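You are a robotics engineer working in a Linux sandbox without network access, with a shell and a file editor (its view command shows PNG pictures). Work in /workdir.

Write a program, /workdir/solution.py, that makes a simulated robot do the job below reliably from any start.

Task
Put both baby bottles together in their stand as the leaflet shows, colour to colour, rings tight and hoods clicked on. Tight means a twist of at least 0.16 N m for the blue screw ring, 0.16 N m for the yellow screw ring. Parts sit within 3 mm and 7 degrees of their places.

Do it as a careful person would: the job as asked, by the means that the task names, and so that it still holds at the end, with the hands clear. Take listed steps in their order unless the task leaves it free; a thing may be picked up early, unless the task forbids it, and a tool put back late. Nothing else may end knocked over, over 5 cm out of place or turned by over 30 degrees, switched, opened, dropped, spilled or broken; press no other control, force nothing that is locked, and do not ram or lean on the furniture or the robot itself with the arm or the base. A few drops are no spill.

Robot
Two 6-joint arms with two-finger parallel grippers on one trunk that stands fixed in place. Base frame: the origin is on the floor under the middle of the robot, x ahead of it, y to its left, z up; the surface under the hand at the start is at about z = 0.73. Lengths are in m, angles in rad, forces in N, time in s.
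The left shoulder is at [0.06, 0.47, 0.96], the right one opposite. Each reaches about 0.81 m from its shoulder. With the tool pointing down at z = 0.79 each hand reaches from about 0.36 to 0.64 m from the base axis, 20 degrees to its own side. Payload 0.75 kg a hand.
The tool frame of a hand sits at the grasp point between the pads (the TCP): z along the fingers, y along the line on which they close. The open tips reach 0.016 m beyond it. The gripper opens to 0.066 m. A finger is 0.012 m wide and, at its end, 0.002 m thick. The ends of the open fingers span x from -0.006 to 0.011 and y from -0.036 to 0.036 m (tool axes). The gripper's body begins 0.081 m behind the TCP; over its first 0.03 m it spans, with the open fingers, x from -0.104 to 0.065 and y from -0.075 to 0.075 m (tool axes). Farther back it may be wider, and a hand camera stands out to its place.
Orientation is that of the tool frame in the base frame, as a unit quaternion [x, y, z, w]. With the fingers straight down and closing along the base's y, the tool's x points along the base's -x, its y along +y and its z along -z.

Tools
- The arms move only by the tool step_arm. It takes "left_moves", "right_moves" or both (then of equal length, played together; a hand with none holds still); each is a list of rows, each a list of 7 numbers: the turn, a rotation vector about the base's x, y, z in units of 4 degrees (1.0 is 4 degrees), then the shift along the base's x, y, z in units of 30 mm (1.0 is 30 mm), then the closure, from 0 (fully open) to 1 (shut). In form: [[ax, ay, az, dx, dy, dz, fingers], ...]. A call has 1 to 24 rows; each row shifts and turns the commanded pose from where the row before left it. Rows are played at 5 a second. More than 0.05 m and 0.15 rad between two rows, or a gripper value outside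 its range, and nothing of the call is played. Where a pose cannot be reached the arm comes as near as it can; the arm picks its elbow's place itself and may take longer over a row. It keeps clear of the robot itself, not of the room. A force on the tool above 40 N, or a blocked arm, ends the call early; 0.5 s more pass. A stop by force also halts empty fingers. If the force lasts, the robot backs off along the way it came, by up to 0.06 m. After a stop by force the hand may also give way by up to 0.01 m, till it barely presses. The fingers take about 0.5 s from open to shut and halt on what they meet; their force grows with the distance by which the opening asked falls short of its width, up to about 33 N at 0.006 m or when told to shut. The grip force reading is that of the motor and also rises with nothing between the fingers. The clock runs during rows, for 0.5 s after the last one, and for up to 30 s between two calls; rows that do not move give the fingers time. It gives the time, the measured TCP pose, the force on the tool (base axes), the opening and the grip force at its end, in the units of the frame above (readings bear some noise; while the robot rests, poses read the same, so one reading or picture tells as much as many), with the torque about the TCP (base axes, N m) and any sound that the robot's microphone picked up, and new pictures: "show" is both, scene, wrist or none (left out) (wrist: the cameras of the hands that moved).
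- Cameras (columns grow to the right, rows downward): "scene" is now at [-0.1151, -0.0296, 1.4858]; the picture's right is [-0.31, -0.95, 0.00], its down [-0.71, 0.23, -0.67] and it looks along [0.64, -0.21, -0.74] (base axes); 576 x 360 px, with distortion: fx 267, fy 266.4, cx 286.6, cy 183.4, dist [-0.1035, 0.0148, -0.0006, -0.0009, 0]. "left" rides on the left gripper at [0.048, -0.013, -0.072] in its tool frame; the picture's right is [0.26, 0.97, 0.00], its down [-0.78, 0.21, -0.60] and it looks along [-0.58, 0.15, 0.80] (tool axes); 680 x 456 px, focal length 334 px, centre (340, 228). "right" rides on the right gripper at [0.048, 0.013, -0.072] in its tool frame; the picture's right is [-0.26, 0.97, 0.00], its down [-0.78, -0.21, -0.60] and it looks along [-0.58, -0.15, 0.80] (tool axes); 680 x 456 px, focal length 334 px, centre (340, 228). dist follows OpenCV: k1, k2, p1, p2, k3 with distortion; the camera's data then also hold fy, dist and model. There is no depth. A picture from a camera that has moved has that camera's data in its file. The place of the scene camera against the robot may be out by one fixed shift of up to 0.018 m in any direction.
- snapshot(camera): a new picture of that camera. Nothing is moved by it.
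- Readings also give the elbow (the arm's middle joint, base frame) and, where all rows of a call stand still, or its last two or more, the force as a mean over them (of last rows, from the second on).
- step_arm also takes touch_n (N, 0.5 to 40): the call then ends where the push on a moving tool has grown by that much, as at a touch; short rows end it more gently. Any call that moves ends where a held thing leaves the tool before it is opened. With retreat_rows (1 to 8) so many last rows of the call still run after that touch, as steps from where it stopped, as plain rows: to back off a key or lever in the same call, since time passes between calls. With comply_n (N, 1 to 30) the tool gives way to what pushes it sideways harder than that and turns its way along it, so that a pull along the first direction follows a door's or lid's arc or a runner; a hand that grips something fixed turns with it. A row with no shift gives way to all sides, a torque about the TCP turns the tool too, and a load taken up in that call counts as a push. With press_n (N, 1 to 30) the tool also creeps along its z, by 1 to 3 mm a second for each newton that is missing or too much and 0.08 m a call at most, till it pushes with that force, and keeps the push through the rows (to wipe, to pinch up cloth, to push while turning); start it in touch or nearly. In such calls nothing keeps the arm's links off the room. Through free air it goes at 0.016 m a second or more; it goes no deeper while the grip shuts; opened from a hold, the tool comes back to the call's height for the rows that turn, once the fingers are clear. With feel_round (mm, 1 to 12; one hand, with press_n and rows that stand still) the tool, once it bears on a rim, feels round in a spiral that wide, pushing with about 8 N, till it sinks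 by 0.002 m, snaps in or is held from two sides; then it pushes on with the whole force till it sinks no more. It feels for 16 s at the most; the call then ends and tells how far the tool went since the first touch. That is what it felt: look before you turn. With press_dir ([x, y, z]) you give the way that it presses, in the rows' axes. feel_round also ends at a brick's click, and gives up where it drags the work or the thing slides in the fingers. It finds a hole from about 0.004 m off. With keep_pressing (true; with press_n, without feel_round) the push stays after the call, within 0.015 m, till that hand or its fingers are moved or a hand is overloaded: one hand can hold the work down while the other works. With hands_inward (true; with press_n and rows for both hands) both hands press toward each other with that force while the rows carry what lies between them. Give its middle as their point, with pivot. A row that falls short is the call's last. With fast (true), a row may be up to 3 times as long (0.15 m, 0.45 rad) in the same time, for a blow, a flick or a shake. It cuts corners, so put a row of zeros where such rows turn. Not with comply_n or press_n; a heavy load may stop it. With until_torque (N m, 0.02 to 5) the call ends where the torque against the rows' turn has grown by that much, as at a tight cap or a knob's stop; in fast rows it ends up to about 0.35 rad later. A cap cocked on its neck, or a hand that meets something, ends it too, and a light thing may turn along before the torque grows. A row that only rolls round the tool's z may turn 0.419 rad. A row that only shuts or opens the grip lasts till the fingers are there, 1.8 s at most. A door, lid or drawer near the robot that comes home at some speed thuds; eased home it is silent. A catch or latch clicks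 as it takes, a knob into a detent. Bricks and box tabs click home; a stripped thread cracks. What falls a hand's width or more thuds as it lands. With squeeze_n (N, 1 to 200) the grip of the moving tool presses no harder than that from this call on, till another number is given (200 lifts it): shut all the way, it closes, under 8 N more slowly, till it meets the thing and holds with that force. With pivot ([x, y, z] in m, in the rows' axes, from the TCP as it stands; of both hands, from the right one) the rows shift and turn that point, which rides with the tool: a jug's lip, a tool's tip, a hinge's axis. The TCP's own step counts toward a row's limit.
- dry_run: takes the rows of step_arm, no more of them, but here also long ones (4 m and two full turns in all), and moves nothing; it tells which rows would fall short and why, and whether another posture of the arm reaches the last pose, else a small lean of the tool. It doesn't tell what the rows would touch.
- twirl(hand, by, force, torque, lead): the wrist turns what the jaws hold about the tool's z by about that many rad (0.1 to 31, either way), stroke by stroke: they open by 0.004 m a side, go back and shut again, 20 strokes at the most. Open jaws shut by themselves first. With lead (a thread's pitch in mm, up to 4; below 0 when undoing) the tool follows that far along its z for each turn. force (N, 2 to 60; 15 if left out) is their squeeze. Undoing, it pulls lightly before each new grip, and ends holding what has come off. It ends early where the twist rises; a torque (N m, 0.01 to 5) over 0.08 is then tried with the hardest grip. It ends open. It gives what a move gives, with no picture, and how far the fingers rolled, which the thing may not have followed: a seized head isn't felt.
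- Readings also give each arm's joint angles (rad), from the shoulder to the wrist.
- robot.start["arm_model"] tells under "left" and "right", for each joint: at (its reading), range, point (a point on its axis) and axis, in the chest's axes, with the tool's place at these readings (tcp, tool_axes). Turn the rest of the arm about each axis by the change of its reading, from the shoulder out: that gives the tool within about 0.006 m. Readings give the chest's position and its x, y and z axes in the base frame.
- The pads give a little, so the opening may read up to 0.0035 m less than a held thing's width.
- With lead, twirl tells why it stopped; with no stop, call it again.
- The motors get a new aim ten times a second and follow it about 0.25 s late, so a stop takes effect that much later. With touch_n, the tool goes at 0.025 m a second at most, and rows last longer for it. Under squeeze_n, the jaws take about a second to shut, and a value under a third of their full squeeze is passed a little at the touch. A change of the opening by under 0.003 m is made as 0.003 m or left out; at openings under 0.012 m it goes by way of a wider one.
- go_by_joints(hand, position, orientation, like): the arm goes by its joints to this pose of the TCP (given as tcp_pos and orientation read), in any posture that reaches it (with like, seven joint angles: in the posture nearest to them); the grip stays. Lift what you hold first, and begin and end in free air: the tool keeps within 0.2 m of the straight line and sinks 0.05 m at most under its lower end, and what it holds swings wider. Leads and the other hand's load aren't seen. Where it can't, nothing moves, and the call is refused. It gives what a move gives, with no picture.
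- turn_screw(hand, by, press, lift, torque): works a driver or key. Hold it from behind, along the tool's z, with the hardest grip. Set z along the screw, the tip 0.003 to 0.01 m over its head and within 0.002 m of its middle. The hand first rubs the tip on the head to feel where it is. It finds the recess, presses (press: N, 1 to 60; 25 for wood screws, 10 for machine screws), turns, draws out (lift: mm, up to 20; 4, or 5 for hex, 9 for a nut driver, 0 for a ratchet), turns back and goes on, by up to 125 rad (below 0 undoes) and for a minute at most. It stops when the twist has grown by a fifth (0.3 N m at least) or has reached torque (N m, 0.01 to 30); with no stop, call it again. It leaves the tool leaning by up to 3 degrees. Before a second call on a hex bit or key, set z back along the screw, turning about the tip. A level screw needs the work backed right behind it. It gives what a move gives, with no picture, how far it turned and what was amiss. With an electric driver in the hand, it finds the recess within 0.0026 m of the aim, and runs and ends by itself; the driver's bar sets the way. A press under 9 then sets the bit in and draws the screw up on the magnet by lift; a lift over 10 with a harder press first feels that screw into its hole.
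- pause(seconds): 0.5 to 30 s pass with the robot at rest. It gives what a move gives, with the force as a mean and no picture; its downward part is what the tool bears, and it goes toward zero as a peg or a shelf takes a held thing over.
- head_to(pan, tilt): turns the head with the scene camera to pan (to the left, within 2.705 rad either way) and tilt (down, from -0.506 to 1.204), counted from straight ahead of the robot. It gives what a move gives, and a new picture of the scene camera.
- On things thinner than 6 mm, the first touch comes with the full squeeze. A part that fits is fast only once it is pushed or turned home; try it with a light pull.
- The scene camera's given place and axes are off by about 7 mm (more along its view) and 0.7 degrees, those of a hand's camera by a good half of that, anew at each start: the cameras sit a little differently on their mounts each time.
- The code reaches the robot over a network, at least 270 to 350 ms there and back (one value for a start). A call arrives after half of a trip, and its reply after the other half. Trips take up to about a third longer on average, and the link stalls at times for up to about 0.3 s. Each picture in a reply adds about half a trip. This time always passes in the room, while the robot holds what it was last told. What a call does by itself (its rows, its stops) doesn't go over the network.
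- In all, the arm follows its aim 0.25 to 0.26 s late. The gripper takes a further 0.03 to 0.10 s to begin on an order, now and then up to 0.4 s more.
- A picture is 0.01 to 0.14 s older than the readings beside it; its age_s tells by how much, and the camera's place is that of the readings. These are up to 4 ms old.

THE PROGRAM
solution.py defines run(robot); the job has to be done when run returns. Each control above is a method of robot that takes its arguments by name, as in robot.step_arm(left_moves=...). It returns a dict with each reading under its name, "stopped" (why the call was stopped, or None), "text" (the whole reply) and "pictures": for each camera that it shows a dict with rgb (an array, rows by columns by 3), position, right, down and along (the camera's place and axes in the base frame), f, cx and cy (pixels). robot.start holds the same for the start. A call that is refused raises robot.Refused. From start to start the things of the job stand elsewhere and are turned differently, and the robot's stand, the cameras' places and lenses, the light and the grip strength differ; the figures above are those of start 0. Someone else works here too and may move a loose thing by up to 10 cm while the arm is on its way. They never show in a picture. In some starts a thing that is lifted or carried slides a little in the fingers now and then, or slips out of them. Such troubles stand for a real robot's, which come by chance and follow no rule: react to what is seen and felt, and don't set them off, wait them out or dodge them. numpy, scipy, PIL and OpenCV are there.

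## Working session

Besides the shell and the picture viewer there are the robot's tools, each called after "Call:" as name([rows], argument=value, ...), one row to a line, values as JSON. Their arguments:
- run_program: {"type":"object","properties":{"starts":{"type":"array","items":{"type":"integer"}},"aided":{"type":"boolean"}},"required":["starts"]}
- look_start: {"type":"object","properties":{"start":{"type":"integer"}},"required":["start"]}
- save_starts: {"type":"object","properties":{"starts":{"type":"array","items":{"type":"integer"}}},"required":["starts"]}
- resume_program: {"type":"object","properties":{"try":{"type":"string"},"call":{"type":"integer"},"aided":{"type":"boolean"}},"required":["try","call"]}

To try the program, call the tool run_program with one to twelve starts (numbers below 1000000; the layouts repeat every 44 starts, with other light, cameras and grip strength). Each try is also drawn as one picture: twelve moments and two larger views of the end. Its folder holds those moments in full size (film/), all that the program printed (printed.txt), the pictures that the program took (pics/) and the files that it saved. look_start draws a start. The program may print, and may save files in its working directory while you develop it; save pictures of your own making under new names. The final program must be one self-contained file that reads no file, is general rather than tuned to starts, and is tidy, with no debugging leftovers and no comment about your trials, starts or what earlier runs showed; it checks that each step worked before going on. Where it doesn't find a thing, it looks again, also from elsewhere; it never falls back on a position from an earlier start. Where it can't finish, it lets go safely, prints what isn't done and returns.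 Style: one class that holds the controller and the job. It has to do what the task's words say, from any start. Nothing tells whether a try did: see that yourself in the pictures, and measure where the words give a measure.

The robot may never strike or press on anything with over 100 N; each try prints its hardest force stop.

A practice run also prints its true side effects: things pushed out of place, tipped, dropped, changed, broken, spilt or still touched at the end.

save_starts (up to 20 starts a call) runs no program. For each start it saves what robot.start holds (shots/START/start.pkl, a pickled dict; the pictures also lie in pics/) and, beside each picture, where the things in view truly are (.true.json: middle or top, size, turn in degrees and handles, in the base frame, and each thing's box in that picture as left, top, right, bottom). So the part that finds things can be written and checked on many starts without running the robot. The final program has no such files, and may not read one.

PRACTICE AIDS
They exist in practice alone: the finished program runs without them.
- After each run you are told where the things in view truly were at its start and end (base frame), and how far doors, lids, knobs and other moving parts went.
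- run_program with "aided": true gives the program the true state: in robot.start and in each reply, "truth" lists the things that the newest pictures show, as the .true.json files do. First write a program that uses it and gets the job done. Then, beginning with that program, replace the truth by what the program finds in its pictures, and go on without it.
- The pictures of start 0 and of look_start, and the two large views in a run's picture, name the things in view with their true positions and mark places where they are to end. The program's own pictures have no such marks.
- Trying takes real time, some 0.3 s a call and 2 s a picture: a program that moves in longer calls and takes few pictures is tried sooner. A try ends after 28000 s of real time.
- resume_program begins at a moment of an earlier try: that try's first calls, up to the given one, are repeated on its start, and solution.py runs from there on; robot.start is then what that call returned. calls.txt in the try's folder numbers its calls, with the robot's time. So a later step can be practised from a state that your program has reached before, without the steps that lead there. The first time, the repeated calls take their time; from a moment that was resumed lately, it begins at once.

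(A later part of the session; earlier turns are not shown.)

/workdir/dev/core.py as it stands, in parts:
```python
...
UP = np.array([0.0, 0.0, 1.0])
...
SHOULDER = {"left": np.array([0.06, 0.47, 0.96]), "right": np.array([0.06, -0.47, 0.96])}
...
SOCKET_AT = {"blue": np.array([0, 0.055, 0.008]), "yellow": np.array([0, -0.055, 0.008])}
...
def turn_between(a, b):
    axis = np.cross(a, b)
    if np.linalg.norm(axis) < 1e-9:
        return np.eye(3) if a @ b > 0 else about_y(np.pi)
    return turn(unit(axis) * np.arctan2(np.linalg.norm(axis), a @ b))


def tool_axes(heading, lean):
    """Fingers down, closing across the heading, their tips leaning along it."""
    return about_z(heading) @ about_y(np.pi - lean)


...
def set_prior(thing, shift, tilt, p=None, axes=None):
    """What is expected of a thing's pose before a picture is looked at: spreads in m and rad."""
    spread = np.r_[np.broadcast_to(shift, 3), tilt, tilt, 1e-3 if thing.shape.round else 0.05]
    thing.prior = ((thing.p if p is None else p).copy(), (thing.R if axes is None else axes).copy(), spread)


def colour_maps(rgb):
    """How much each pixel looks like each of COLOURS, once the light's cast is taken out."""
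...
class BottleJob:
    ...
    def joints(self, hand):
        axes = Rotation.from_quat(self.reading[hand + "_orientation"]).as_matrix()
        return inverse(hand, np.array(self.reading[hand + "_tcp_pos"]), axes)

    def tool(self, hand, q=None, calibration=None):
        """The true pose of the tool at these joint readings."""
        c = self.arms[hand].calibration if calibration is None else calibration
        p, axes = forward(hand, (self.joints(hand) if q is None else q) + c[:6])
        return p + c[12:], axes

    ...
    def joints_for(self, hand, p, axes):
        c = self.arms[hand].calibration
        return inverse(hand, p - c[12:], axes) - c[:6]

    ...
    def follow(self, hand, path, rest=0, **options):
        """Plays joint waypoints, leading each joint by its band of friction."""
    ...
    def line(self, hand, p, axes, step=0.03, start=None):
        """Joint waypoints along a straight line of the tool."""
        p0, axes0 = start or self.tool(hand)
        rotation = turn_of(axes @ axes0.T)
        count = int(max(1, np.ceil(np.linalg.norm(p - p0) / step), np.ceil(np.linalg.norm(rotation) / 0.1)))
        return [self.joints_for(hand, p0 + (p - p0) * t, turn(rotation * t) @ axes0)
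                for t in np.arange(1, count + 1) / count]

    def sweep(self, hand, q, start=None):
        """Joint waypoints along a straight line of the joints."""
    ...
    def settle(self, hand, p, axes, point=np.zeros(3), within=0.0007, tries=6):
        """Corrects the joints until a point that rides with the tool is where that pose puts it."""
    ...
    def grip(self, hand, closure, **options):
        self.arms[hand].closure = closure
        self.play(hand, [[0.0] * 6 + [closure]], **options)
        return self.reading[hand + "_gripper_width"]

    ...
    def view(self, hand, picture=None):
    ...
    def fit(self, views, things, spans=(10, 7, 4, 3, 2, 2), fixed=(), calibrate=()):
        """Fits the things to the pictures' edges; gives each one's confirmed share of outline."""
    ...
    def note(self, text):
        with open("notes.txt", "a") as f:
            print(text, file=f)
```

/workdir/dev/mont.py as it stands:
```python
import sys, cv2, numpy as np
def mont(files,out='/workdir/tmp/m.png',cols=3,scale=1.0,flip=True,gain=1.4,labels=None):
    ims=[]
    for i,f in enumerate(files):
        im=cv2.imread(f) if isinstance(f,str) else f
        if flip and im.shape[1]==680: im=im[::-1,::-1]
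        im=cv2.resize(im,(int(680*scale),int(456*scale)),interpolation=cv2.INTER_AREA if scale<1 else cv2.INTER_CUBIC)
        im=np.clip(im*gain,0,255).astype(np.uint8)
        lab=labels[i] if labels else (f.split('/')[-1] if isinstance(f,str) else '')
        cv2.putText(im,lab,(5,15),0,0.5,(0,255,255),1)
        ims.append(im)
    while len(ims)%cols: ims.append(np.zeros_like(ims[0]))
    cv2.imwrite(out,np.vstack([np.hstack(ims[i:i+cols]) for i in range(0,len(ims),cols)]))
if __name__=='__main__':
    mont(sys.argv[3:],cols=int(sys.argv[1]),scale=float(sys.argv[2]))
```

```bash
cd /workdir; cat shots/13/pics/000_scene.true.json | python3 -c "
import json,sys
d=json.load(sys.stdin)
print([k for k in d])
"; python3 -c "
import pickle
d=pickle.load(open('shots/13/start.pkl','rb'))
print([k for k in d]); print(d['text'])
print(d['arm_model']['right'])
"; cat solution.py; cat dev/base.py
```

```text
['time_s', 'things']
['stopped', 'text', 't', 'left_tcp_pos', 'left_orientation', 'left_ft_force', 'left_ft_torque', 'left_gripper_width', 'left_finger_force', 'left_joint angles', 'left_elbow', 'right_tcp_pos', 'right_orientation', 'right_ft_force', 'right_ft_torque', 'right_gripper_width', 'right_finger_force', 'right_joint angles', 'right_elbow', 'chest position', 'chest axes', 'head pan, tilt', 'pictures', 'arm_model']
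t: 0.0
left_tcp_pos: [0.2888, 0.0088, 1.0558]
left_orientation: [0.003, 1.0, 0.01, -0.005]
left_ft_force: [0.8, -2.1, 1.0]
left_ft_torque: [0.03, 0.05, -0.02]
left_gripper_width: 0.0659
left_finger_force: 0.0
left_joint angles: [1.11, 0.698, 0.0, 0.517, 0.0, 1.95, 1.105]
left_elbow: [0.1661, 0.256, 1.151]
right_tcp_pos: [0.309, -0.3307, 1.0641]
right_orientation: [-0.002, 1.0, -0.004, -0.007]
right_ft_force: [-0.5, -0.1, -0.9]
right_ft_torque: [-0.01, 0.03, -0.02]
right_gripper_width: 0.0659
right_finger_force: 0.0
right_joint angles: [0.511, -0.232, 0.0, 1.81, 0.0, 1.581, 0.506]
right_elbow: [0.0499, -0.4749, 1.2659]
chest position: [0.0001, -0.0001, 0.9602]
chest axes: [[1.0, 0.0, 0.0], [0.0, 1.0, 0.0], [0.0, 0.0, 1.0]]
head pan, tilt: [0.009, 1.019]
{'at': [0.51068, -0.23248, 0.0, 1.80973, -0.00052, 1.58214, 0.50632], 'range': [[-3.05433, 3.05433], [-1.81514, 1.22173], [0.0, 0.0], [0.03491, 3.10669], [-3.05433, 3.05433], [-1.8326, 2.19911], [-3.05433, 3.05433]], 'point': [[0.06, -0.47, -0.048], [0.06, -0.47, 0.0], [0.06, -0.47, 0.0], [0.0502, -0.4755, 0.3056], [0.2247, -0.3777, 0.3044], [0.312, -0.3288, 0.3037], [0.3104, -0.3298, 0.199]], 'axis': [[0.0, 0.0, 1.0], [-0.4888, 0.8724, 0.0], [0.0, 0.0, 0.0], [-0.4888, 0.8724, 0.0], [0.8724, 0.4888, -0.0065], [-0.4888, 0.8724, -0.0006], [-0.0152, -0.0092, -0.9998]], 'slides': [False, False, False, False, False, False, False], 'tcp': [0.309, -0.3307, 0.104], 'tool_axes': [[-0.9999, -0.0036, 0.0145], [-0.0037, 1.0, -0.0092], [-0.0144, -0.0092, -0.9999]]}
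import sys; sys.path.insert(0,'/workdir/dev')
from base import *
def run(robot):
    a=Arm(robot)
    rng=np.random.default_rng(1)
    park={'left':[0.33,0.40,1.0],'right':[0.33,-0.40,1.0]}
    f=open('notes.txt','a')
    for h in SH:
        R=pose_R(h,park[h],0)
        r=robot.go_by_joints(hand=h,position=park[h],orientation=R.as_quat().tolist())
        a.cp[h]=np.array(park[h]); a.cR[h]=R; a.rec(r); a.say(h,'gbj')
        a.go(h,park[h],tag='still')
    print(robot.dry_run(right_moves=[[0,0,0,1,0,0,0]])['text'])
    for h in ('right','left'):
        sg=1 if h=='left' else -1
        n=0
        while n<12:
            lean=rng.choice([0,0,10,20,30]); roll=rng.choice([0,0,0,-45,45])
            p=np.array([rng.uniform(.3,.55),sg*rng.uniform(-.1,.3),rng.uniform(.9,.96)])
            R=pose_R(h,p,lean,roll=roll)
            q=ik(h,p,R.as_matrix())
            if reach(h,p,R)>0.585 or q[4]<0.4 or q[1]<-0.2: continue
            a.goj(h,p,R,still=0,tag='big'); n+=1
            a.go(h,p,tag='still')
            for k in range(2):
                q=q+rng.choice([-1,1],6)*[.03,.05,.05,.03,.03,.03]
                p,R=fk(h,q)
                if reach(h,p,Rot.from_matrix(R))<0.595: a.goj(h,p,Rot.from_matrix(R),still=0,v=0.006,tag='slow'); a.go(h,p,tag='still')
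        a.goj(h,park[h],pose_R(h,park[h],0))
    a.save()
import numpy as np, time, pickle
from scipy.spatial.transform import Rotation as Rot
SH={'left':np.array([0.06,0.47,0.96]),'right':np.array([0.06,-0.47,0.96])}
DOWN=Rot.from_quat([0,1,0,0])
def pose_R(h,p,lean,yaw=None,roll=0):
    "lean outward (deg) in the direction yaw (default: radial)"
    if yaw is None: yaw=np.degrees(np.arctan2(p[1]-SH[h][1],p[0]-SH[h][0]))
    return Rot.from_euler('z',yaw,degrees=True)*Rot.from_euler('y',-lean,degrees=True)*DOWN*Rot.from_euler('z',roll,degrees=True)
def reach(h,p,R): return np.linalg.norm(np.array(p)-0.2*R.as_matrix()[:,2]-SH[h])
class Arm:
    def __init__(s,robot):
        s.r=robot; s.last=robot.start; s.log=[]
        s.cp={h:np.array(s.last[h+'_tcp_pos']) for h in SH}
        s.cR={h:Rot.from_quat(s.last[h+'_orientation']) for h in SH}
        s.g={h:0 for h in SH}
    def pos(s,h): return np.array(s.last[h+'_tcp_pos'])
    def rot(s,h): return Rot.from_quat(s.last[h+'_orientation'])
    def rec(s,r,tag=''):
        s.last=r
        d={k:v for k,v in r.items()}
        d['cmd']={h:(s.cp[h].copy(),s.cR[h].as_quat()) for h in SH}; d['tag']=tag
        s.log.append(d)
        return r
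    def go(s,h,p,R=None,g=None,v=0.03,still=0,tag='',quiet=False,**kw):
        if g is not None: s.g[h]=g
        if R is None: R=s.cR[h]
        p=np.array(p,float)
        dp=p-s.cp[h]; dr=(R*s.cR[h].inv()).as_rotvec()
        n=int(max(1,np.ceil(np.linalg.norm(dp)/v-1e-6),np.ceil(np.linalg.norm(dr)/0.12)))
        row=list(np.degrees(dr)/4/n)+list(dp/0.03/n)+[s.g[h]]
        rows=[row]*n+[[0]*6+[s.g[h]]]*still
        s.cp[h]=p; s.cR[h]=R
        while len(rows)>24:
            s.r.step_arm(**{h+'_moves':rows[:24]}); rows=rows[24:]
        r=s.rec(s.r.step_arm(**{h+'_moves':rows},**kw),tag)
        if not quiet: s.say(h,tag)
        return r
    def say(s,h,tag=''):
        r=s.last
        extra=[l for l in r['text'].split('\n') if not l.startswith(('left_','right_','chest','head','t:')) and 'joints allow' not in l]
        print(file=open('notes.txt','a'),end='\n',sep='',*[f"{tag} t={r['t']} {h} cmd{np.round(s.cp[h],4)} reach {reach(h,s.cp[h],s.cR[h]):.3f} err_mm{np.round((s.pos(h)-s.cp[h])*1000,1)} rot{np.round(np.degrees((s.rot(h)*s.cR[h].inv()).as_rotvec()),1)} F{r[h+'_ft_force']} T{r[h+'_ft_torque']} w{r[h+'_gripper_width']} gf{r[h+'_finger_force']} {r['stopped']} {extra}"])
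    def save(s): pickle.dump([s.r.start]+s.log,open('log.pkl','wb'))

L1,L2,L3,OFF=0.30594,0.30,0.1997,0.19740
def Ry(a): c,s=np.cos(a),np.sin(a); return np.array([[c,0,s],[0,1,0],[-s,0,c]])
def Rz(a): c,s=np.cos(a),np.sin(a); return np.array([[c,-s,0],[s,c,0],[0,0,1]])
def fk(h,q):
    "q: waist (about +z), shoulder, elbow, roll, pitch, roll"
    A=Rz(q[0]); e=SH[h]+A@Ry(q[1]+OFF)@[0,0,L1]
    F=A@Ry(q[1]+q[2]); w=e+F@[0,0,L2]
    R=F@Rz(q[3])@Ry(q[4])@Rz(q[5])
    return w+L3*R[:,2],R
def ik(h,p,R):
    w=np.array(p)-L3*R[:,2]-SH[h]
    q0=np.arctan2(w[1],w[0]); d=min(np.linalg.norm(w),L1+L2-1e-6); th=np.arctan2(np.hypot(w[0],w[1]),w[2])
    a=np.arccos((L1*L1+d*d-L2*L2)/(2*L1*d)); b=np.arccos((L2*L2+d*d-L1*L1)/(2*L2*d))
    q1=th-a-OFF; q2=th+b-q1
    M=(Rz(q0)@Ry(q1+q2)).T@R
    sg=1 if M[0,2]>=0 else -1
    q4=sg*np.arccos(np.clip(M[2,2],-1,1)); q3=np.arctan2(sg*M[1,2],sg*M[0,2])
    N=(Rz(q3)@Ry(q4)).T@M
    return np.array([q0,q1,q2,q3,q4,np.arctan2(N[1,0],N[0,0])])

def goj(s,h,p,R,g=None,still=1,tag='',v=0.035,**kw):
    "move with joint-space interpolation"
    if g is not None: s.g[h]=g
    q0=ik(h,s.cp[h],s.cR[h].as_matrix()); q1=ik(h,p,R.as_matrix())
    assert reach(h,p,R)<0.598,(p,reach(h,p,R))
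    for n in range(1,80):
        P=[fk(h,q0+(q1-q0)*k/n) for k in range(n+1)]
        rows=[];ok=True
        for (pa,Ra),(pb,Rb) in zip(P,P[1:]):
            dr=Rot.from_matrix(Rb@Ra.T).as_rotvec()
            if np.linalg.norm(pb-pa)>v or np.linalg.norm(dr)>0.13: ok=False;break
            rows.append(list(np.degrees(dr)/4)+list((pb-pa)/0.03)+[s.g[h]])
        if ok: break
    rows+=[[0]*6+[s.g[h]]]*still
    s.cp[h]=np.array(p,float); s.cR[h]=R
    while len(rows)>24:
        s.r.step_arm(**{h+'_moves':rows[:24]}); rows=rows[24:]
    r=s.rec(s.r.step_arm(**{h+'_moves':rows},**kw),tag); s.say(h,tag)
    assert r['stopped'] is None and 'out of reach' not in r['text']
    return r
Arm.goj=goj
def things(robot):
    import json,glob
    return robot.start['truth']
```

```bash
cd /workdir; python3 dev/mont.py 3 0.75 runs/012_start13/pics/0{44,46,48,51,54,57}_right.png
```

```text
[ WARN:0@0.034] global loadsave.cpp:275 findDecoder imread_('runs/012_start13/pics/048_right.png'): can't open/read file: check file path/integrity
Traceback (most recent call last):
  File "/workdir/dev/mont.py", line 15, in <module>
    mont(sys.argv[3:],cols=int(sys.argv[1]),scale=float(sys.argv[2]))
    ~~~~^^^^^^^^^^^^^^^^^^^^^^^^^^^^^^^^^^^^^^^^^^^^^^^^^^^^^^^^^^^^^
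  File "/workdir/dev/mont.py", line 6, in mont
    if flip and im.shape[1]==680: im=im[::-1,::-1]
                ^^^^^^^^
AttributeError: 'NoneType' object has no attribute 'shape'
```

View /workdir/tmp/m.png

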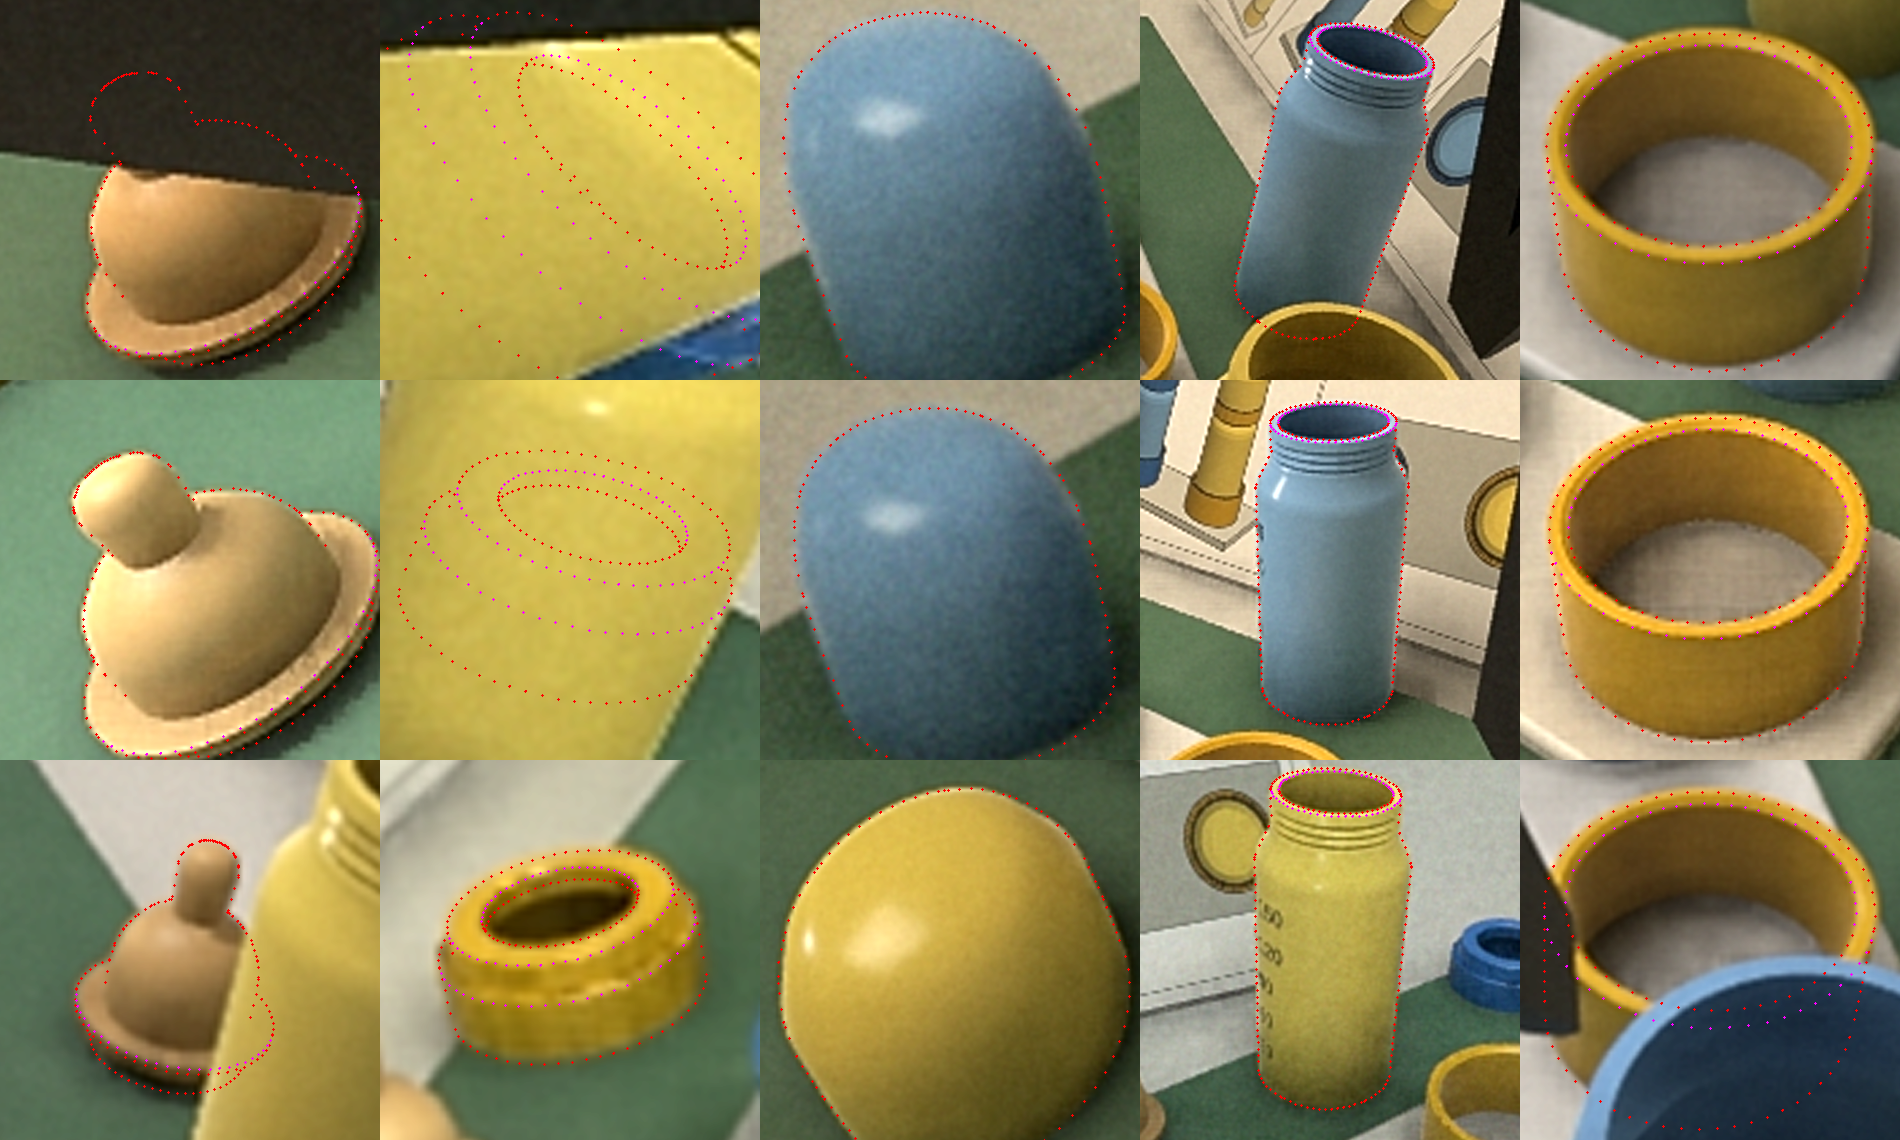

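```bash
cd /workdir; ls runs/012_start13/pics/ | grep png | tail -22 | tr '\n' ' '; python3 dev/mont.py 2 1.0 $(ls runs/012_start13/pics/*right.png | tail -6 | head -4)
```

```text
015_right.png 017_right.png 018_right.png 021_left.png 023_left.png 024_left.png 026_left.png 027_left.png 029_left.png 030_left.png 032_left.png 033_left.png 035_left.png 039_right.png 039_scene.png 041_right.png 044_right.png 046_right.png 049_right.png 051_right.png 055_right.png 057_right.png 
```

View /workdir/tmp/m.png

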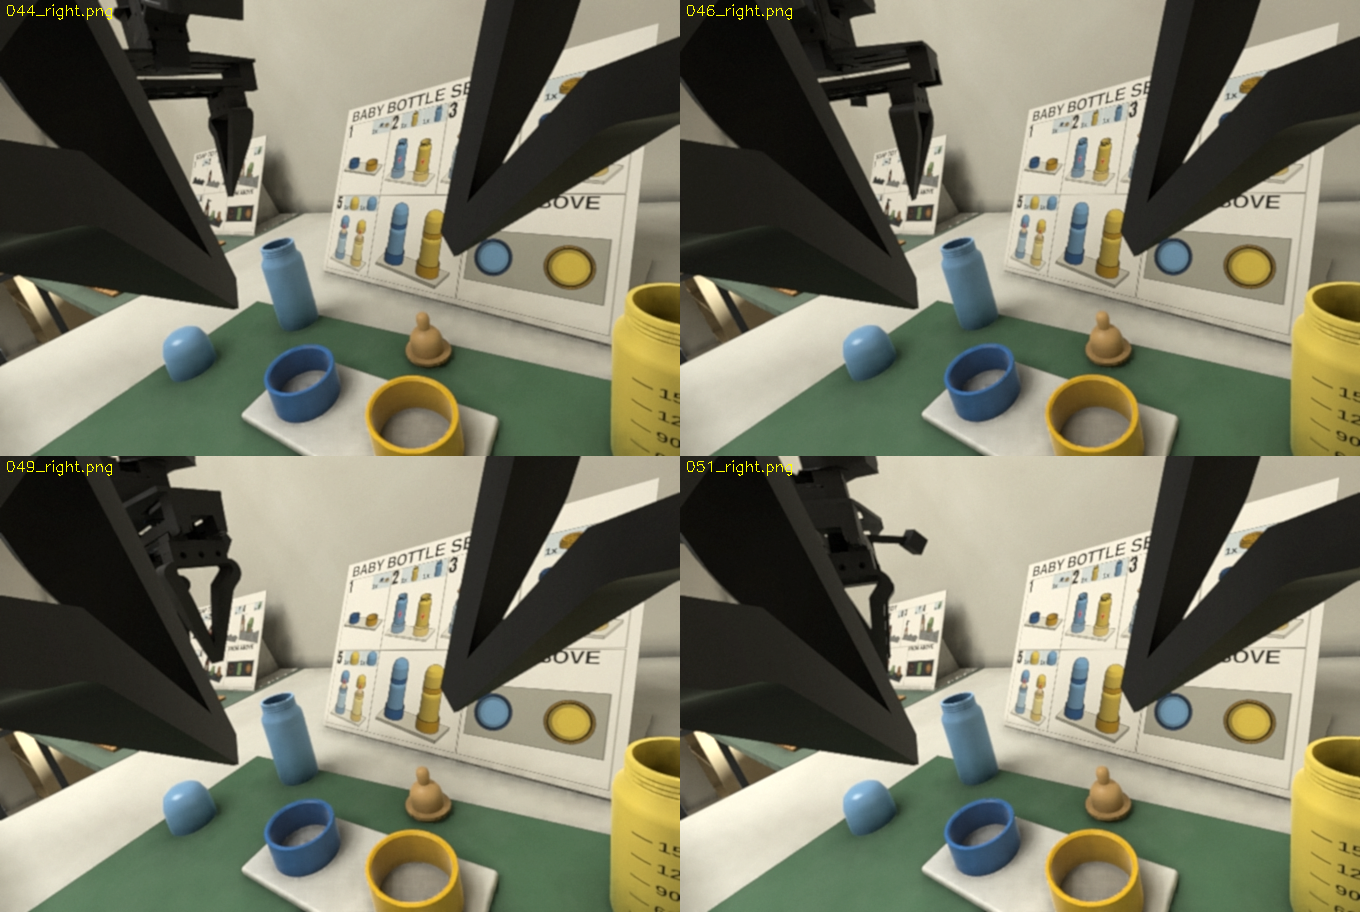

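```bash
cd /workdir; cat > dev/exp.py <<'EOF'
from core import *
import pickle, time
np.set_printoptions(linewidth=200,suppress=True)
def A(*x): return np.array(x,float)
class Exp(BottleJob):
    def load(s,f):
        d=pickle.load(open(f,'rb'))
        for h in SHOULDER: s.arms[h].calibration=d[h]
        s.things=d['things']
        for h in SHOULDER:
            if h+'_arm' in d: s.arms[h]=d[h+'_arm']
        s.views=[]
    def dump(s,f):
        pickle.dump({h:a.calibration for h,a in s.arms.items()}|{h+'_arm':a for h,a in s.arms.items()}|{'things':s.things},open(f,'wb'))
    def get(s,name,near=None):
        c=[t for t in s.things if t.name==name]
        return c[0] if near is None else min(c,key=lambda t:np.linalg.norm(t.p[:2]-near))
    def say(s,h,tag=''):
        r=s.reading; p,R=s.tool(h)
        extra=[l for l in r['text'].split('\n') if l and not l.startswith(('left_','right_','chest','head','t:','pictures','truth')) and 'joints allow' not in l]
        s.note(f"{tag} t={r['t']} {h} p{np.round(p*1000,1)} z{np.round(R[:,2],3)} q5 {s.joints(h)[5]:.2f} F{r[h+'_ft_force']} T{r[h+'_ft_torque']} w{r[h+'_gripper_width']} gf{r[h+'_finger_force']} {extra}")
    def truth(s,*names):
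        for t in s.reading.get('truth',[]):
            if any(n in t['name'] for n in names): s.note(f"      TRUE {t['name']} {t['centre']} yaw {t['yaw']} tilt {t['tilt']} z {t['foot_top_z']} "+str({k:v for k,v in t.items() if k not in('name','centre','yaw','tilt','foot_top_z','box','size')}))
    def radial(s,h,p): return np.arctan2(p[1]-SHOULDER[h][1],p[0]-SHOULDER[h][0])
    def goj(s,h,p,R,**kw):
        ok=s.follow(h,s.sweep(h,s.joints_for(h,np.array(p),R)),**kw); assert ok,s.reading['text']
    def gol(s,h,p,R,step=0.03,**kw):
        return s.follow(h,s.line(h,np.array(p),R,step),**kw)
    def look(s,h,tag=''):
        r=s.robot.snapshot(camera=h); v=s.view(h,r['pictures'][h]); v.tag=tag; v.truth=r.get('truth'); s.reading=dict(s.reading,truth=r.get('truth',[]))
        s.views.append(v); return v
    def save(s):
        pickle.dump([SimpleNamespace(**{k:x for k,x in vars(v).items() if k not in('image','maps','tone')}) for v in s.views],open('views.pkl','wb'))
        s.dump('state.pkl')
def revive(v):
    v.image=cv2.GaussianBlur(v.rgb.astype(np.float32),(0,0),0.7); v.maps,v.tone=colour_maps(v.rgb); return v
EOF
cat > solution.py <<'EOF'
import sys; sys.path.insert(0,'/workdir/dev')
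from exp import *
def run(robot):
    J=Exp(robot); J.load('/workdir/tmp/cal_012_start13.pkl')
    try: go(J)
    finally: J.save()
def go(J):
    h='right'
    J.goj('left',A(.3,.3,1.05),tool_axes(-.6,0))
    J.goj('left',A(.33,.13,.93),tool_axes(-1.3,1.15)); J.say('left')
    st=J.get('white stand'); sock=st.p+st.R@SOCKET_AT['yellow']
    def pick(t,dz,force,clear):
        R=tool_axes(J.radial(h,t.p),0)
        up=t.p+UP*(t.shape.height+0.04)
        J.goj(h,[*up[:2],0.95],R); J.gol(h,up,R); J.settle(h,up,R); J.say(h,'above')
        v=J.look(h,'above'); set_prior(t,[.01,.01,.0005],.003); old=t.p.copy(); J.note(f'fit {J.fit([v],[t])} {np.round((t.p-old)*1000,1)}')
        J.gol(h,t.p+UP*dz,R,0.01); J.say(h,'down'); J.settle(h,t.p+UP*dz,R); J.say(h,'at'); J.look(h,'at'); J.look('left','at')
        J.grip(h,1.0,squeeze_n=force); J.say(h,'grip'); J.look(h,'grip');J.truth(t.kind)
        p,Rt=J.tool(h); rel=(Rt.T@(t.p-p),Rt.T@t.R)
        J.gol(h,A(*p[:2],clear+dz),R,0.02); J.say(h,'lift'); 
        return rel
    def inhand(t,rel):
        p,Rt=J.tool(h); t.p,t.R=p+Rt@rel[0],Rt@rel[1]
        v=J.look(h,'held'); J.truth(t.kind); set_prior(t,.004,.06); q=J.fit([v],[t],spans=(16,10,7,4,3,2,2))
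        new=(Rt.T@(t.p-p),Rt.T@t.R); J.note(f'held {q} {np.round(rel[0]*1000,1)} -> {np.round(new[0]*1000,1)} axis {np.round(new[1][:,2],3)} doubt {np.round(t.doubt*1000,1)}')
        return new
    def put(t,rel,goal,gap,clear):
        R=tool_axes(J.radial(h,goal),0); R=turn_between(R@rel[1][:,2],UP)@R
        p=goal-R@rel[0]
        J.goj(h,p+UP*(clear-goal[2]),R); rel=inhand(t,rel); R=turn_between(R@rel[1][:,2],UP)@R; p=goal-R@rel[0]
        J.gol(h,p+UP*gap,R,0.015); J.settle(h,p+UP*gap,R,rel[0]); J.say(h,'over'); J.look(h,'over'); J.look('left','over'); J.truth(t.kind)
        for d in np.arange(gap-0.004,-0.005,-0.004):
            J.follow(h,[J.joints_for(h,p+UP*d,R)]); J.say(h,f'lower {d:.3f}')
        J.look(h,'seated'); J.look('left','seated'); J.truth(t.kind)
        J.grip(h,0.0); J.say(h,'open'); J.gol(h,p+UP*0.07,R,0.015); J.look(h,'left alone'); J.look('left','left alone'); J.truth(t.kind,'stand')
        t.p,t.R=goal.copy(),np.eye(3)
    b=J.get('yellow bottle'); rel=pick(b,0.078,15,0.80); put(b,rel,sock,0.036,0.80)
    t=J.get('tan teat',A(.3,-.07)); rel=pick(t,0.02,6,0.875); put(t,rel,b.p+UP*(0.112-0.0065),0.012,0.875)
EOF
```

```text
(no output)
```

Call:
run_program(starts=[13], aided=true)

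```text
start 13: the program ran to its end; ended at 106 s after 88 calls; force stops 0; side effects: none; picture: runs/015_start13/film.png
truly, at the start (base frame, m): blue baby bottle middle [0.5, 0.098, 0.796], turned 70.0 degrees; bottle teat middle [0.304, -0.075, 0.764], turned 80.0 degrees; yellow baby bottle middle [0.455, -0.256, 0.796], turned -105.0 degrees; bottle teat middle [0.495, -0.089, 0.764], turned -43.0 degrees; blue screw ring middle [0.308, -0.265, 0.75], turned 42.0 degrees; blue bottle hood middle [0.38, 0.167, 0.764], turned 90.0 degrees; yellow screw ring middle [0.274, -0.168, 0.75], turned 61.0 degrees; yellow bottle hood middle [0.386, -0.344, 0.764], turned -92.0 degrees; bottle stand middle [0.4, -0.065, 0.759], turned -90.0 degrees; green draining board middle [0.37, -0.065, 0.735], turned -90.0 degrees
truly, at the end (base frame, m): blue baby bottle middle [0.5, 0.098, 0.796], turned 70.0 degrees; bottle teat middle [0.401, -0.12, 0.878], turned 62.0 degrees; yellow baby bottle middle [0.4, -0.119, 0.804], turned -90.0 degrees; bottle teat middle [0.495, -0.089, 0.764], turned -43.0 degrees; blue screw ring middle [0.308, -0.265, 0.75], turned 42.0 degrees; blue bottle hood middle [0.38, 0.167, 0.764], turned 90.0 degrees; yellow screw ring middle [0.274, -0.168, 0.75], turned 61.0 degrees; yellow bottle hood middle [0.386, -0.344, 0.764], turned -92.0 degrees; bottle stand middle [0.401, -0.064, 0.759], turned -90.0 degrees; green draining board middle [0.37, -0.065, 0.735], turned -90.0 degrees; bottle leaflet middle [0.701, -0.047, 0.863], turned -100.0 degrees
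```

```bash
cd /workdir/runs/015_start13; cat notes.txt; ls pics/*.png | tr '\n' ' '; cd /workdir; python3 dev/mont.py 4 0.7 $(ls runs/015_start13/pics/*.png | grep -v 000_ | head -12)
```

```text
 t=7.9 left p[329.6 131.6 924. ] z[ 0.24  -0.878 -0.413] q5 -0.63 F[1.0, -0.4, 1.5] T[0.02, -0.08, 0.12] w0.0659 gf0.0 []
   settle 4 miss [0.3 0.1 0.4]
above t=16.0 right p[ 451.  -254.   892.1] z[ 0.001  0.006 -1.   ] q5 0.00 F[6.6, 3.7, -1.2] T[-0.06, 0.02, -0.02] w0.0659 gf0.0 []
fit [np.float64(0.987012987012987)] [-0.2 -0.3  0.3]
down t=19.2 right p[ 448.5 -254.9  819.6] z[ 0.    -0.002 -1.   ] q5 0.01 F[-0.8, -1.6, 1.6] T[0.04, -0.01, 0.06] w0.0659 gf0.0 []
   settle 6 miss [0.2 0.8 0.4]
at t=25.7 right p[ 450.8 -254.9  818.4] z[-0.001 -0.006 -1.   ] q5 0.01 F[-4.8, -2.6, 1.1] T[0.06, -0.01, 0.07] w0.0659 gf0.0 []
grip t=28.7 right p[ 451.8 -253.4  818.8] z[ 0.002 -0.007 -1.   ] q5 0.01 F[-1.8, -1.2, 2.8] T[-0.01, 0.23, 0.05] w0.0526 gf13.1 []
      TRUE blue baby bottle [0.5, 0.098, 0.796] yaw 70.0 tilt 0 z [0.74, 0.852] {}
      TRUE bottle teat [0.304, -0.075, 0.764] yaw 80.0 tilt 0 z [0.74, 0.789] {}
      TRUE yellow baby bottle [0.455, -0.255, 0.796] yaw -105.0 tilt 0 z [0.74, 0.852] {}
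      TRUE bottle teat [0.495, -0.089, 0.764] yaw -43.0 tilt 0 z [0.74, 0.789] {}
      TRUE blue bottle hood [0.38, 0.167, 0.764] yaw 90.0 tilt 0 z [0.74, 0.787] {}
      TRUE yellow bottle hood [0.386, -0.344, 0.764] yaw -92.0 tilt 0 z [0.74, 0.788] {}
      TRUE bottle stand [0.4, -0.065, 0.759] yaw -90.0 tilt 0 z [0.74, 0.778] {}
      TRUE bottle leaflet [0.701, -0.047, 0.863] yaw -100.0 tilt 0 z [0.73, 0.995] {}
lift t=30.8 right p[ 453.  -255.1  876.1] z[-0.005 -0.002 -1.   ] q5 -0.01 F[-0.1, 1.9, -4.0] T[-0.04, -0.08, -0.03] w0.0526 gf12.2 []
      TRUE blue baby bottle [0.5, 0.098, 0.796] yaw 70.0 tilt 0 z [0.74, 0.852] {}
      TRUE bottle teat [0.304, -0.075, 0.764] yaw 80.0 tilt 0 z [0.74, 0.789] {}
      TRUE yellow baby bottle [0.398, -0.118, 0.856] yaw -88.0 tilt 0 z [0.8, 0.912] {}
      TRUE bottle teat [0.495, -0.089, 0.764] yaw -43.0 tilt 0 z [0.74, 0.789] {}
      TRUE blue bottle hood [0.38, 0.167, 0.764] yaw 90.0 tilt 0 z [0.74, 0.787] {}
      TRUE yellow bottle hood [0.386, -0.344, 0.764] yaw -92.0 tilt 0 z [0.74, 0.788] {}
      TRUE bottle stand [0.4, -0.065, 0.759] yaw -90.0 tilt 0 z [0.74, 0.778] {}
      TRUE bottle leaflet [0.701, -0.047, 0.863] yaw -100.0 tilt 0 z [0.73, 0.995] {}
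held [np.float64(0.6692307692307692)] [ 0.9  0.3 77.7] -> [-0.3  0.1 77.9] axis [ 0.008 -0.002 -1.   ] doubt [0.4 0.4 0.3 1.8 1.8 1. ]
   settle 6 miss [-2.7 -2.4 -2.4]
over t=41.2 right p[ 398.1 -115.7  865.2] z[ 0.003 -0.003 -1.   ] q5 0.01 F[-0.2, 0.1, -3.1] T[0.01, 0.04, -0.02] w0.0526 gf12.3 []
      TRUE blue baby bottle [0.5, 0.098, 0.796] yaw 70.0 tilt 0 z [0.74, 0.852] {}
      TRUE bottle teat [0.304, -0.075, 0.764] yaw 80.0 tilt 0 z [0.74, 0.789] {}
      TRUE yellow baby bottle [0.403, -0.117, 0.839] yaw -89.0 tilt 0 z [0.783, 0.896] {}
      TRUE bottle teat [0.495, -0.089, 0.764] yaw -43.0 tilt 0 z [0.74, 0.789] {}
      TRUE blue bottle hood [0.38, 0.167, 0.764] yaw 90.0 tilt 0 z [0.74, 0.787] {}
      TRUE yellow bottle hood [0.386, -0.344, 0.764] yaw -92.0 tilt 0 z [0.74, 0.788] {}
      TRUE bottle stand [0.4, -0.065, 0.759] yaw -90.0 tilt 0 z [0.74, 0.778] {}
      TRUE bottle leaflet [0.701, -0.047, 0.863] yaw -100.0 tilt 0 z [0.73, 0.995] {}
lower 0.032 t=43.6 right p[ 395.8 -119.3  855.3] z[-0.005 -0.004 -1.   ] q5 0.00 F[-0.2, 1.4, 3.2] T[-0.01, -0.02, -0.05] w0.0526 gf12.9 []
lower 0.028 t=44.7 right p[ 395.4 -118.   852.2] z[-0.013 -0.021 -1.   ] q5 0.01 F[-4.8, -5.5, 1.1] T[0.1, -0.03, -0.01] w0.0526 gf13.3 []
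lower 0.024 t=45.8 right p[ 395.7 -118.3  847.3] z[-0.002 -0.006 -1.   ] q5 0.01 F[4.3, 6.0, -2.3] T[-0.07, 0.0, -0.07] w0.0526 gf13.4 []
lower 0.020 t=46.8 right p[ 395.8 -118.   846.6] z[-0.005 -0.005 -1.   ] q5 0.00 F[-4.7, -5.7, 0.2] T[0.04, -0.11, -0.04] w0.0526 gf12.9 []
lower 0.016 t=47.9 right p[ 394.8 -117.1  840.9] z[ 0.003 -0.006 -1.   ] q5 0.00 F[0.3, 1.0, 2.7] T[-0.07, 0.09, 0.06] w0.0526 gf12.8 []
lower 0.012 t=49.2 right p[ 396.7 -117.   836.6] z[-0.008 -0.006 -1.   ] q5 0.00 F[-7.1, -5.8, 1.3] T[-0.02, -0.06, 0.05] w0.0526 gf13.0 []
lower 0.008 t=50.3 right p[ 394.7 -118.5  830.5] z[-0.007 -0.009 -1.   ] q5 0.01 F[2.6, 0.6, 1.6] T[0.03, 0.08, 0.06] w0.0526 gf13.1 []
lower 0.004 t=51.4 right p[ 395.7 -117.5  831. ] z[-0.003 -0.007 -1.   ] q5 0.01 F[-5.8, -4.8, 1.0] T[-0.03, 0.08, 0.06] w0.0526 gf12.5 []
lower 0.000 t=52.5 right p[ 396.5 -116.9  830. ] z[-0.    -0.004 -1.   ] q5 0.01 F[-1.6, -1.7, 7.3] T[0.0, 0.04, 0.07] w0.0526 gf11.9 []
lower -0.004 t=53.7 right p[ 397.1 -116.6  829.2] z[ 0.002 -0.003 -1.   ] q5 0.01 F[-3.7, -3.4, 17.0] T[-0.21, 0.27, -0.07] w0.0526 gf12.7 []
      TRUE blue baby bottle [0.5, 0.098, 0.796] yaw 70.0 tilt 0 z [0.74, 0.852] {}
      TRUE bottle teat [0.304, -0.075, 0.764] yaw 80.0 tilt 0 z [0.74, 0.789] {}
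      TRUE yellow baby bottle [0.401, -0.118, 0.804] yaw -88.0 tilt 0 z [0.748, 0.86] {}
      TRUE bottle teat [0.495, -0.089, 0.764] yaw -43.0 tilt 0 z [0.74, 0.789] {}
      TRUE blue bottle hood [0.38, 0.167, 0.764] yaw 90.0 tilt 0 z [0.74, 0.787] {}
      TRUE yellow bottle hood [0.386, -0.344, 0.764] yaw -92.0 tilt 0 z [0.74, 0.788] {}
      TRUE bottle stand [0.401, -0.064, 0.759] yaw -90.0 tilt 0 z [0.74, 0.778] {}
      TRUE bottle leaflet [0.701, -0.047, 0.863] yaw -100.0 tilt 0 z [0.73, 0.995] {}
open t=56.1 right p[ 395.2 -118.6  816.9] z[-0.011 -0.009 -1.   ] q5 0.00 F[0.0, 0.6, 2.2] T[-0.09, 0.02, -0.06] w0.0659 gf0.1 []
      TRUE blue baby bottle [0.5, 0.098, 0.796] yaw 70.0 tilt 0 z [0.74, 0.852] {}
      TRUE bottle teat [0.304, -0.075, 0.764] yaw 80.0 tilt 0 z [0.74, 0.789] {}
      TRUE yellow baby bottle [0.401, -0.118, 0.804] yaw -88.0 tilt 0 z [0.748, 0.86] {}
      TRUE bottle teat [0.495, -0.089, 0.764] yaw -43.0 tilt 0 z [0.74, 0.789] {}
      TRUE blue bottle hood [0.38, 0.167, 0.764] yaw 90.0 tilt 0 z [0.74, 0.787] {}
      TRUE yellow bottle hood [0.386, -0.344, 0.764] yaw -92.0 tilt 0 z [0.74, 0.788] {}
      TRUE bottle stand [0.401, -0.064, 0.759] yaw -90.0 tilt 0 z [0.74, 0.778] {}
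      TRUE bottle leaflet [0.701, -0.047, 0.863] yaw -100.0 tilt 0 z [0.73, 0.995] {}
   settle 6 miss [ 0.2 -0.3  0.1]
above t=69.8 right p[299.5 -73.2 830. ] z[ 0.003 -0.004 -1.   ] q5 0.01 F[-2.8, -5.6, 0.3] T[0.05, 0.03, 0.06] w0.0659 gf0.1 []
fit [np.float64(0.8082191780821918)] [ 0.4 -0.3 -0.1]
down t=72.6 right p[300.7 -74.8 762.3] z[-0.001 -0.005 -1.   ] q5 0.00 F[-0.2, 1.2, 1.5] T[-0.05, 0.04, -0.03] w0.0659 gf0.1 []
   settle 6 miss [1.1 1.7 0.6]
at t=79.1 right p[299.  -75.4 759.6] z[-0.005 -0.001 -1.   ] q5 -0.00 F[0.1, 0.8, 0.7] T[0.02, -0.02, -0.05] w0.0659 gf0.0 []
grip t=83.7 right p[299.3 -77.6 758.7] z[-0.003 -0.009 -1.   ] q5 0.00 F[0.6, 2.2, 3.4] T[-0.06, 0.08, 0.07] w0.0378 gf4.3 []
      TRUE bottle teat [0.305, -0.076, 0.764] yaw 79.0 tilt 0 z [0.74, 0.789] {}
      TRUE bottle teat [0.495, -0.089, 0.764] yaw -43.0 tilt 0 z [0.74, 0.789] {}
lift t=86.7 right p[302.1 -72.  897.8] z[ 0.002  0.01  -1.   ] q5 -0.00 F[-0.3, 0.9, -3.2] T[0.01, -0.07, 0.0] w0.0378 gf3.6 []
      TRUE bottle teat [0.401, -0.121, 0.897] yaw 66.0 tilt 0 z [0.872, 0.921] {}
      TRUE bottle teat [0.495, -0.089, 0.764] yaw -43.0 tilt 0 z [0.74, 0.789] {}
held [np.float64(0.6984126984126984)] [-3.9  1.3 18. ] -> [-4.5  0.9 23.1] axis [-0.095 -0.052 -0.994] doubt [0.4 0.3 0.4 8.1 6.7 1. ]
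   settle 4 miss [ 0.2  0.6 -0.2]
over t=94.6 right p[ 390.7 -123.3  887.6] z[ 0.106  0.031 -0.994] q5 0.05 F[0.5, 0.6, -3.0] T[-0.01, 0.06, 0.03] w0.0378 gf3.8 []
      TRUE bottle teat [0.397, -0.122, 0.893] yaw 67.0 tilt 7 z [0.865, 0.921] {}
      TRUE bottle teat [0.495, -0.089, 0.764] yaw -43.0 tilt 0 z [0.74, 0.789] {}
lower 0.008 t=96.8 right p[ 391.1 -122.5  885.3] z[ 0.109  0.039 -0.993] q5 0.06 F[0.1, 0.8, 2.9] T[-0.11, 0.05, 0.08] w0.0378 gf4.3 []
lower 0.004 t=97.9 right p[ 390.6 -122.2  879.7] z[ 0.102  0.035 -0.994] q5 0.05 F[-0.3, -0.8, 2.5] T[-0.02, -0.05, 0.06] w0.0378 gf4.1 []
lower 0.000 t=99.0 right p[ 391.4 -122.   876.6] z[ 0.1    0.039 -0.994] q5 0.05 F[-0.5, 0.1, 4.9] T[-0.03, 0.09, 0.02] w0.0374 gf3.8 []
lower -0.004 t=100.1 right p[ 392.  -120.9  876. ] z[ 0.11   0.041 -0.993] q5 0.06 F[1.5, 1.6, 13.5] T[0.06, 0.3, -0.03] w0.0378 gf4.3 []
      TRUE bottle teat [0.402, -0.117, 0.882] yaw 66.0 tilt 10 z [0.854, 0.91] {}
      TRUE bottle teat [0.495, -0.089, 0.764] yaw -43.0 tilt 0 z [0.74, 0.789] {}
open t=102.5 right p[ 392.5 -121.5  875.9] z[ 0.115  0.034 -0.993] q5 0.06 F[0.2, -0.9, 9.2] T[0.2, 0.2, 0.12] w0.0655 gf0.0 []
      TRUE bottle teat [0.401, -0.12, 0.878] yaw 62.0 tilt 0 z [0.854, 0.903] {}
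      TRUE bottle teat [0.495, -0.089, 0.764] yaw -43.0 tilt 0 z [0.74, 0.789] {}
      TRUE bottle stand [0.401, -0.064, 0.759] yaw -90.0 tilt 0 z [0.74, 0.778] {}
pics/000_left.png pics/000_right.png pics/000_scene.png pics/011_right.png pics/021_right.png pics/022_left.png pics/024_right.png pics/028_right.png pics/038_right.png pics/039_left.png pics/052_right.png pics/053_left.png pics/057_right.png pics/058_left.png pics/069_right.png pics/078_right.png pics/079_left.png pics/082_right.png pics/086_right.png pics/093_right.png pics/094_left.png pics/100_right.png pics/101_left.png pics/105_right.png pics/106_left.png 
```

View /workdir/tmp/m.png

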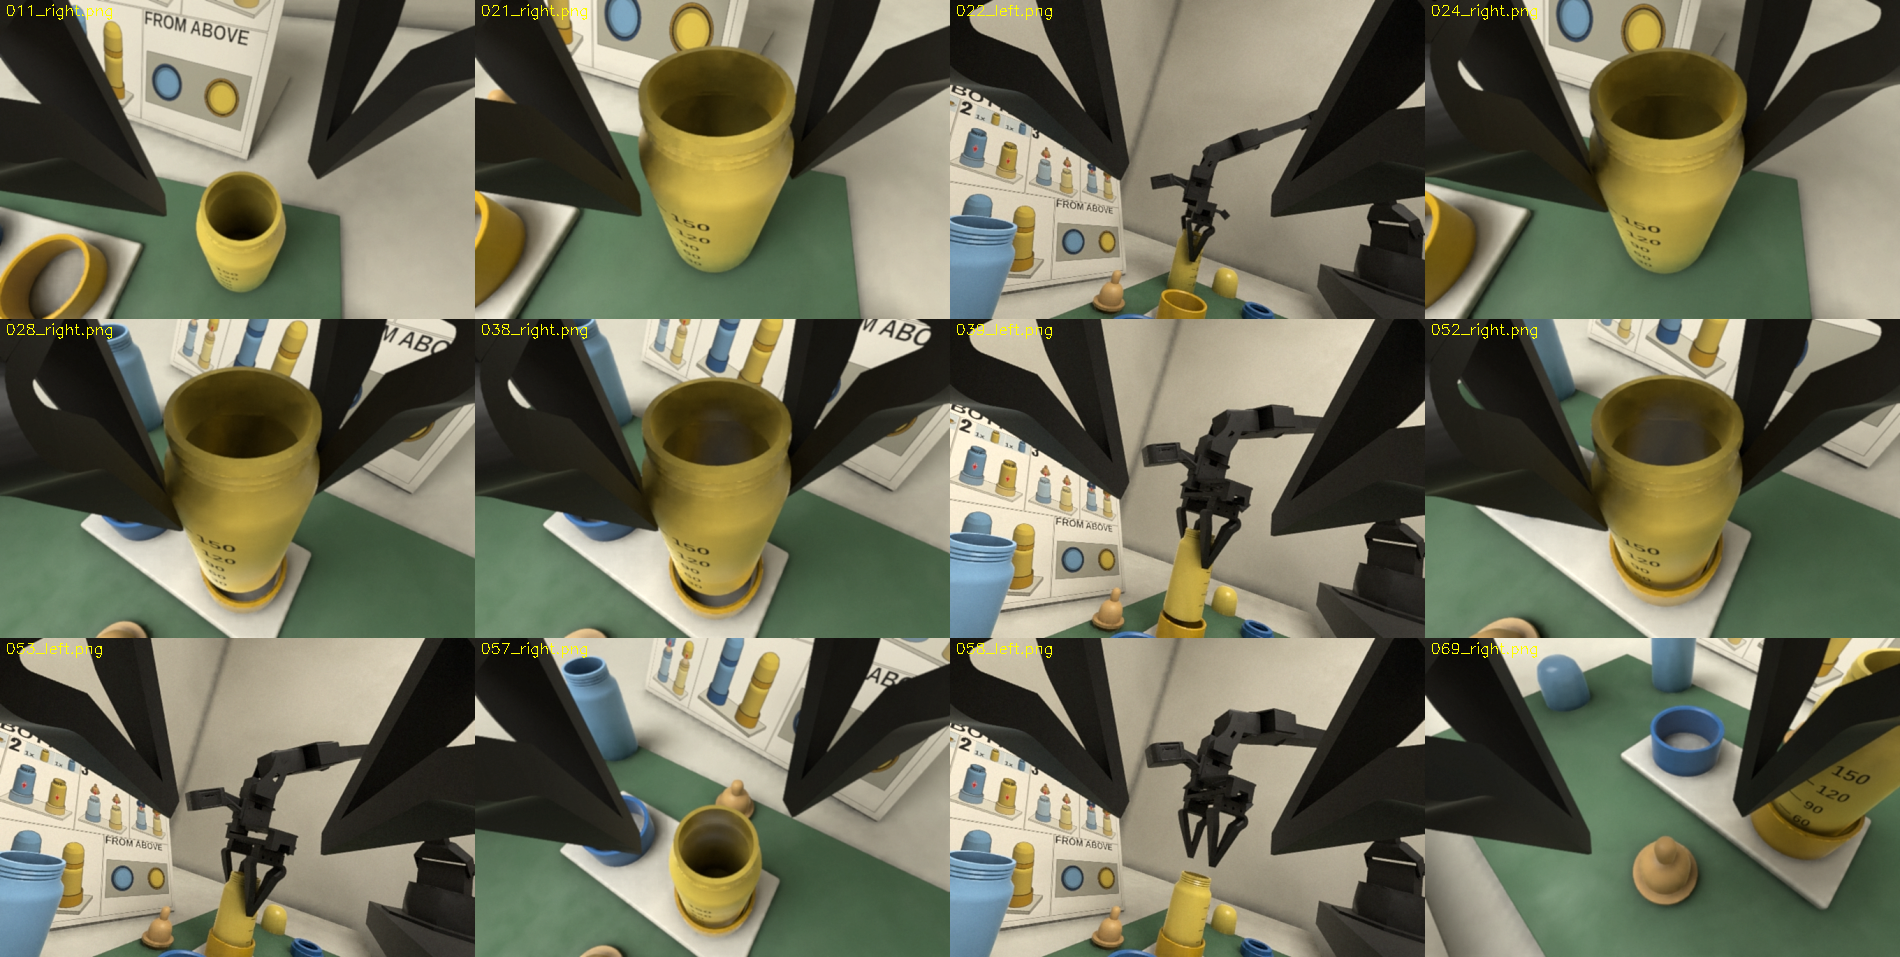

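```bash
cd /workdir; cat > tmp/v1.py <<'EOF'
import sys; sys.path.insert(0,'dev')
from exp import *; from dbg import draw; from mont import mont
V=[revive(v) for v in pickle.load(open('runs/015_start13/views.pkl','rb'))]
ims=[]
for v in V[12:]:
    im=v.rgb[::-1,::-1,::-1]
    c=(340,270) if v.hand=='right' else (340,330)
    s=130 if v.hand=='right' else 70
    ims.append(cv2.resize(im[c[1]-s:c[1]+s,c[0]-int(s*1.49):c[0]+int(s*1.49)],(680,456),interpolation=cv2.INTER_CUBIC))
mont(ims,cols=4,scale=.7,flip=False,labels=[v.tag+' '+v.hand for v in V[12:]])
EOF
python3 tmp/v1.py
```

```text
(no output)
```

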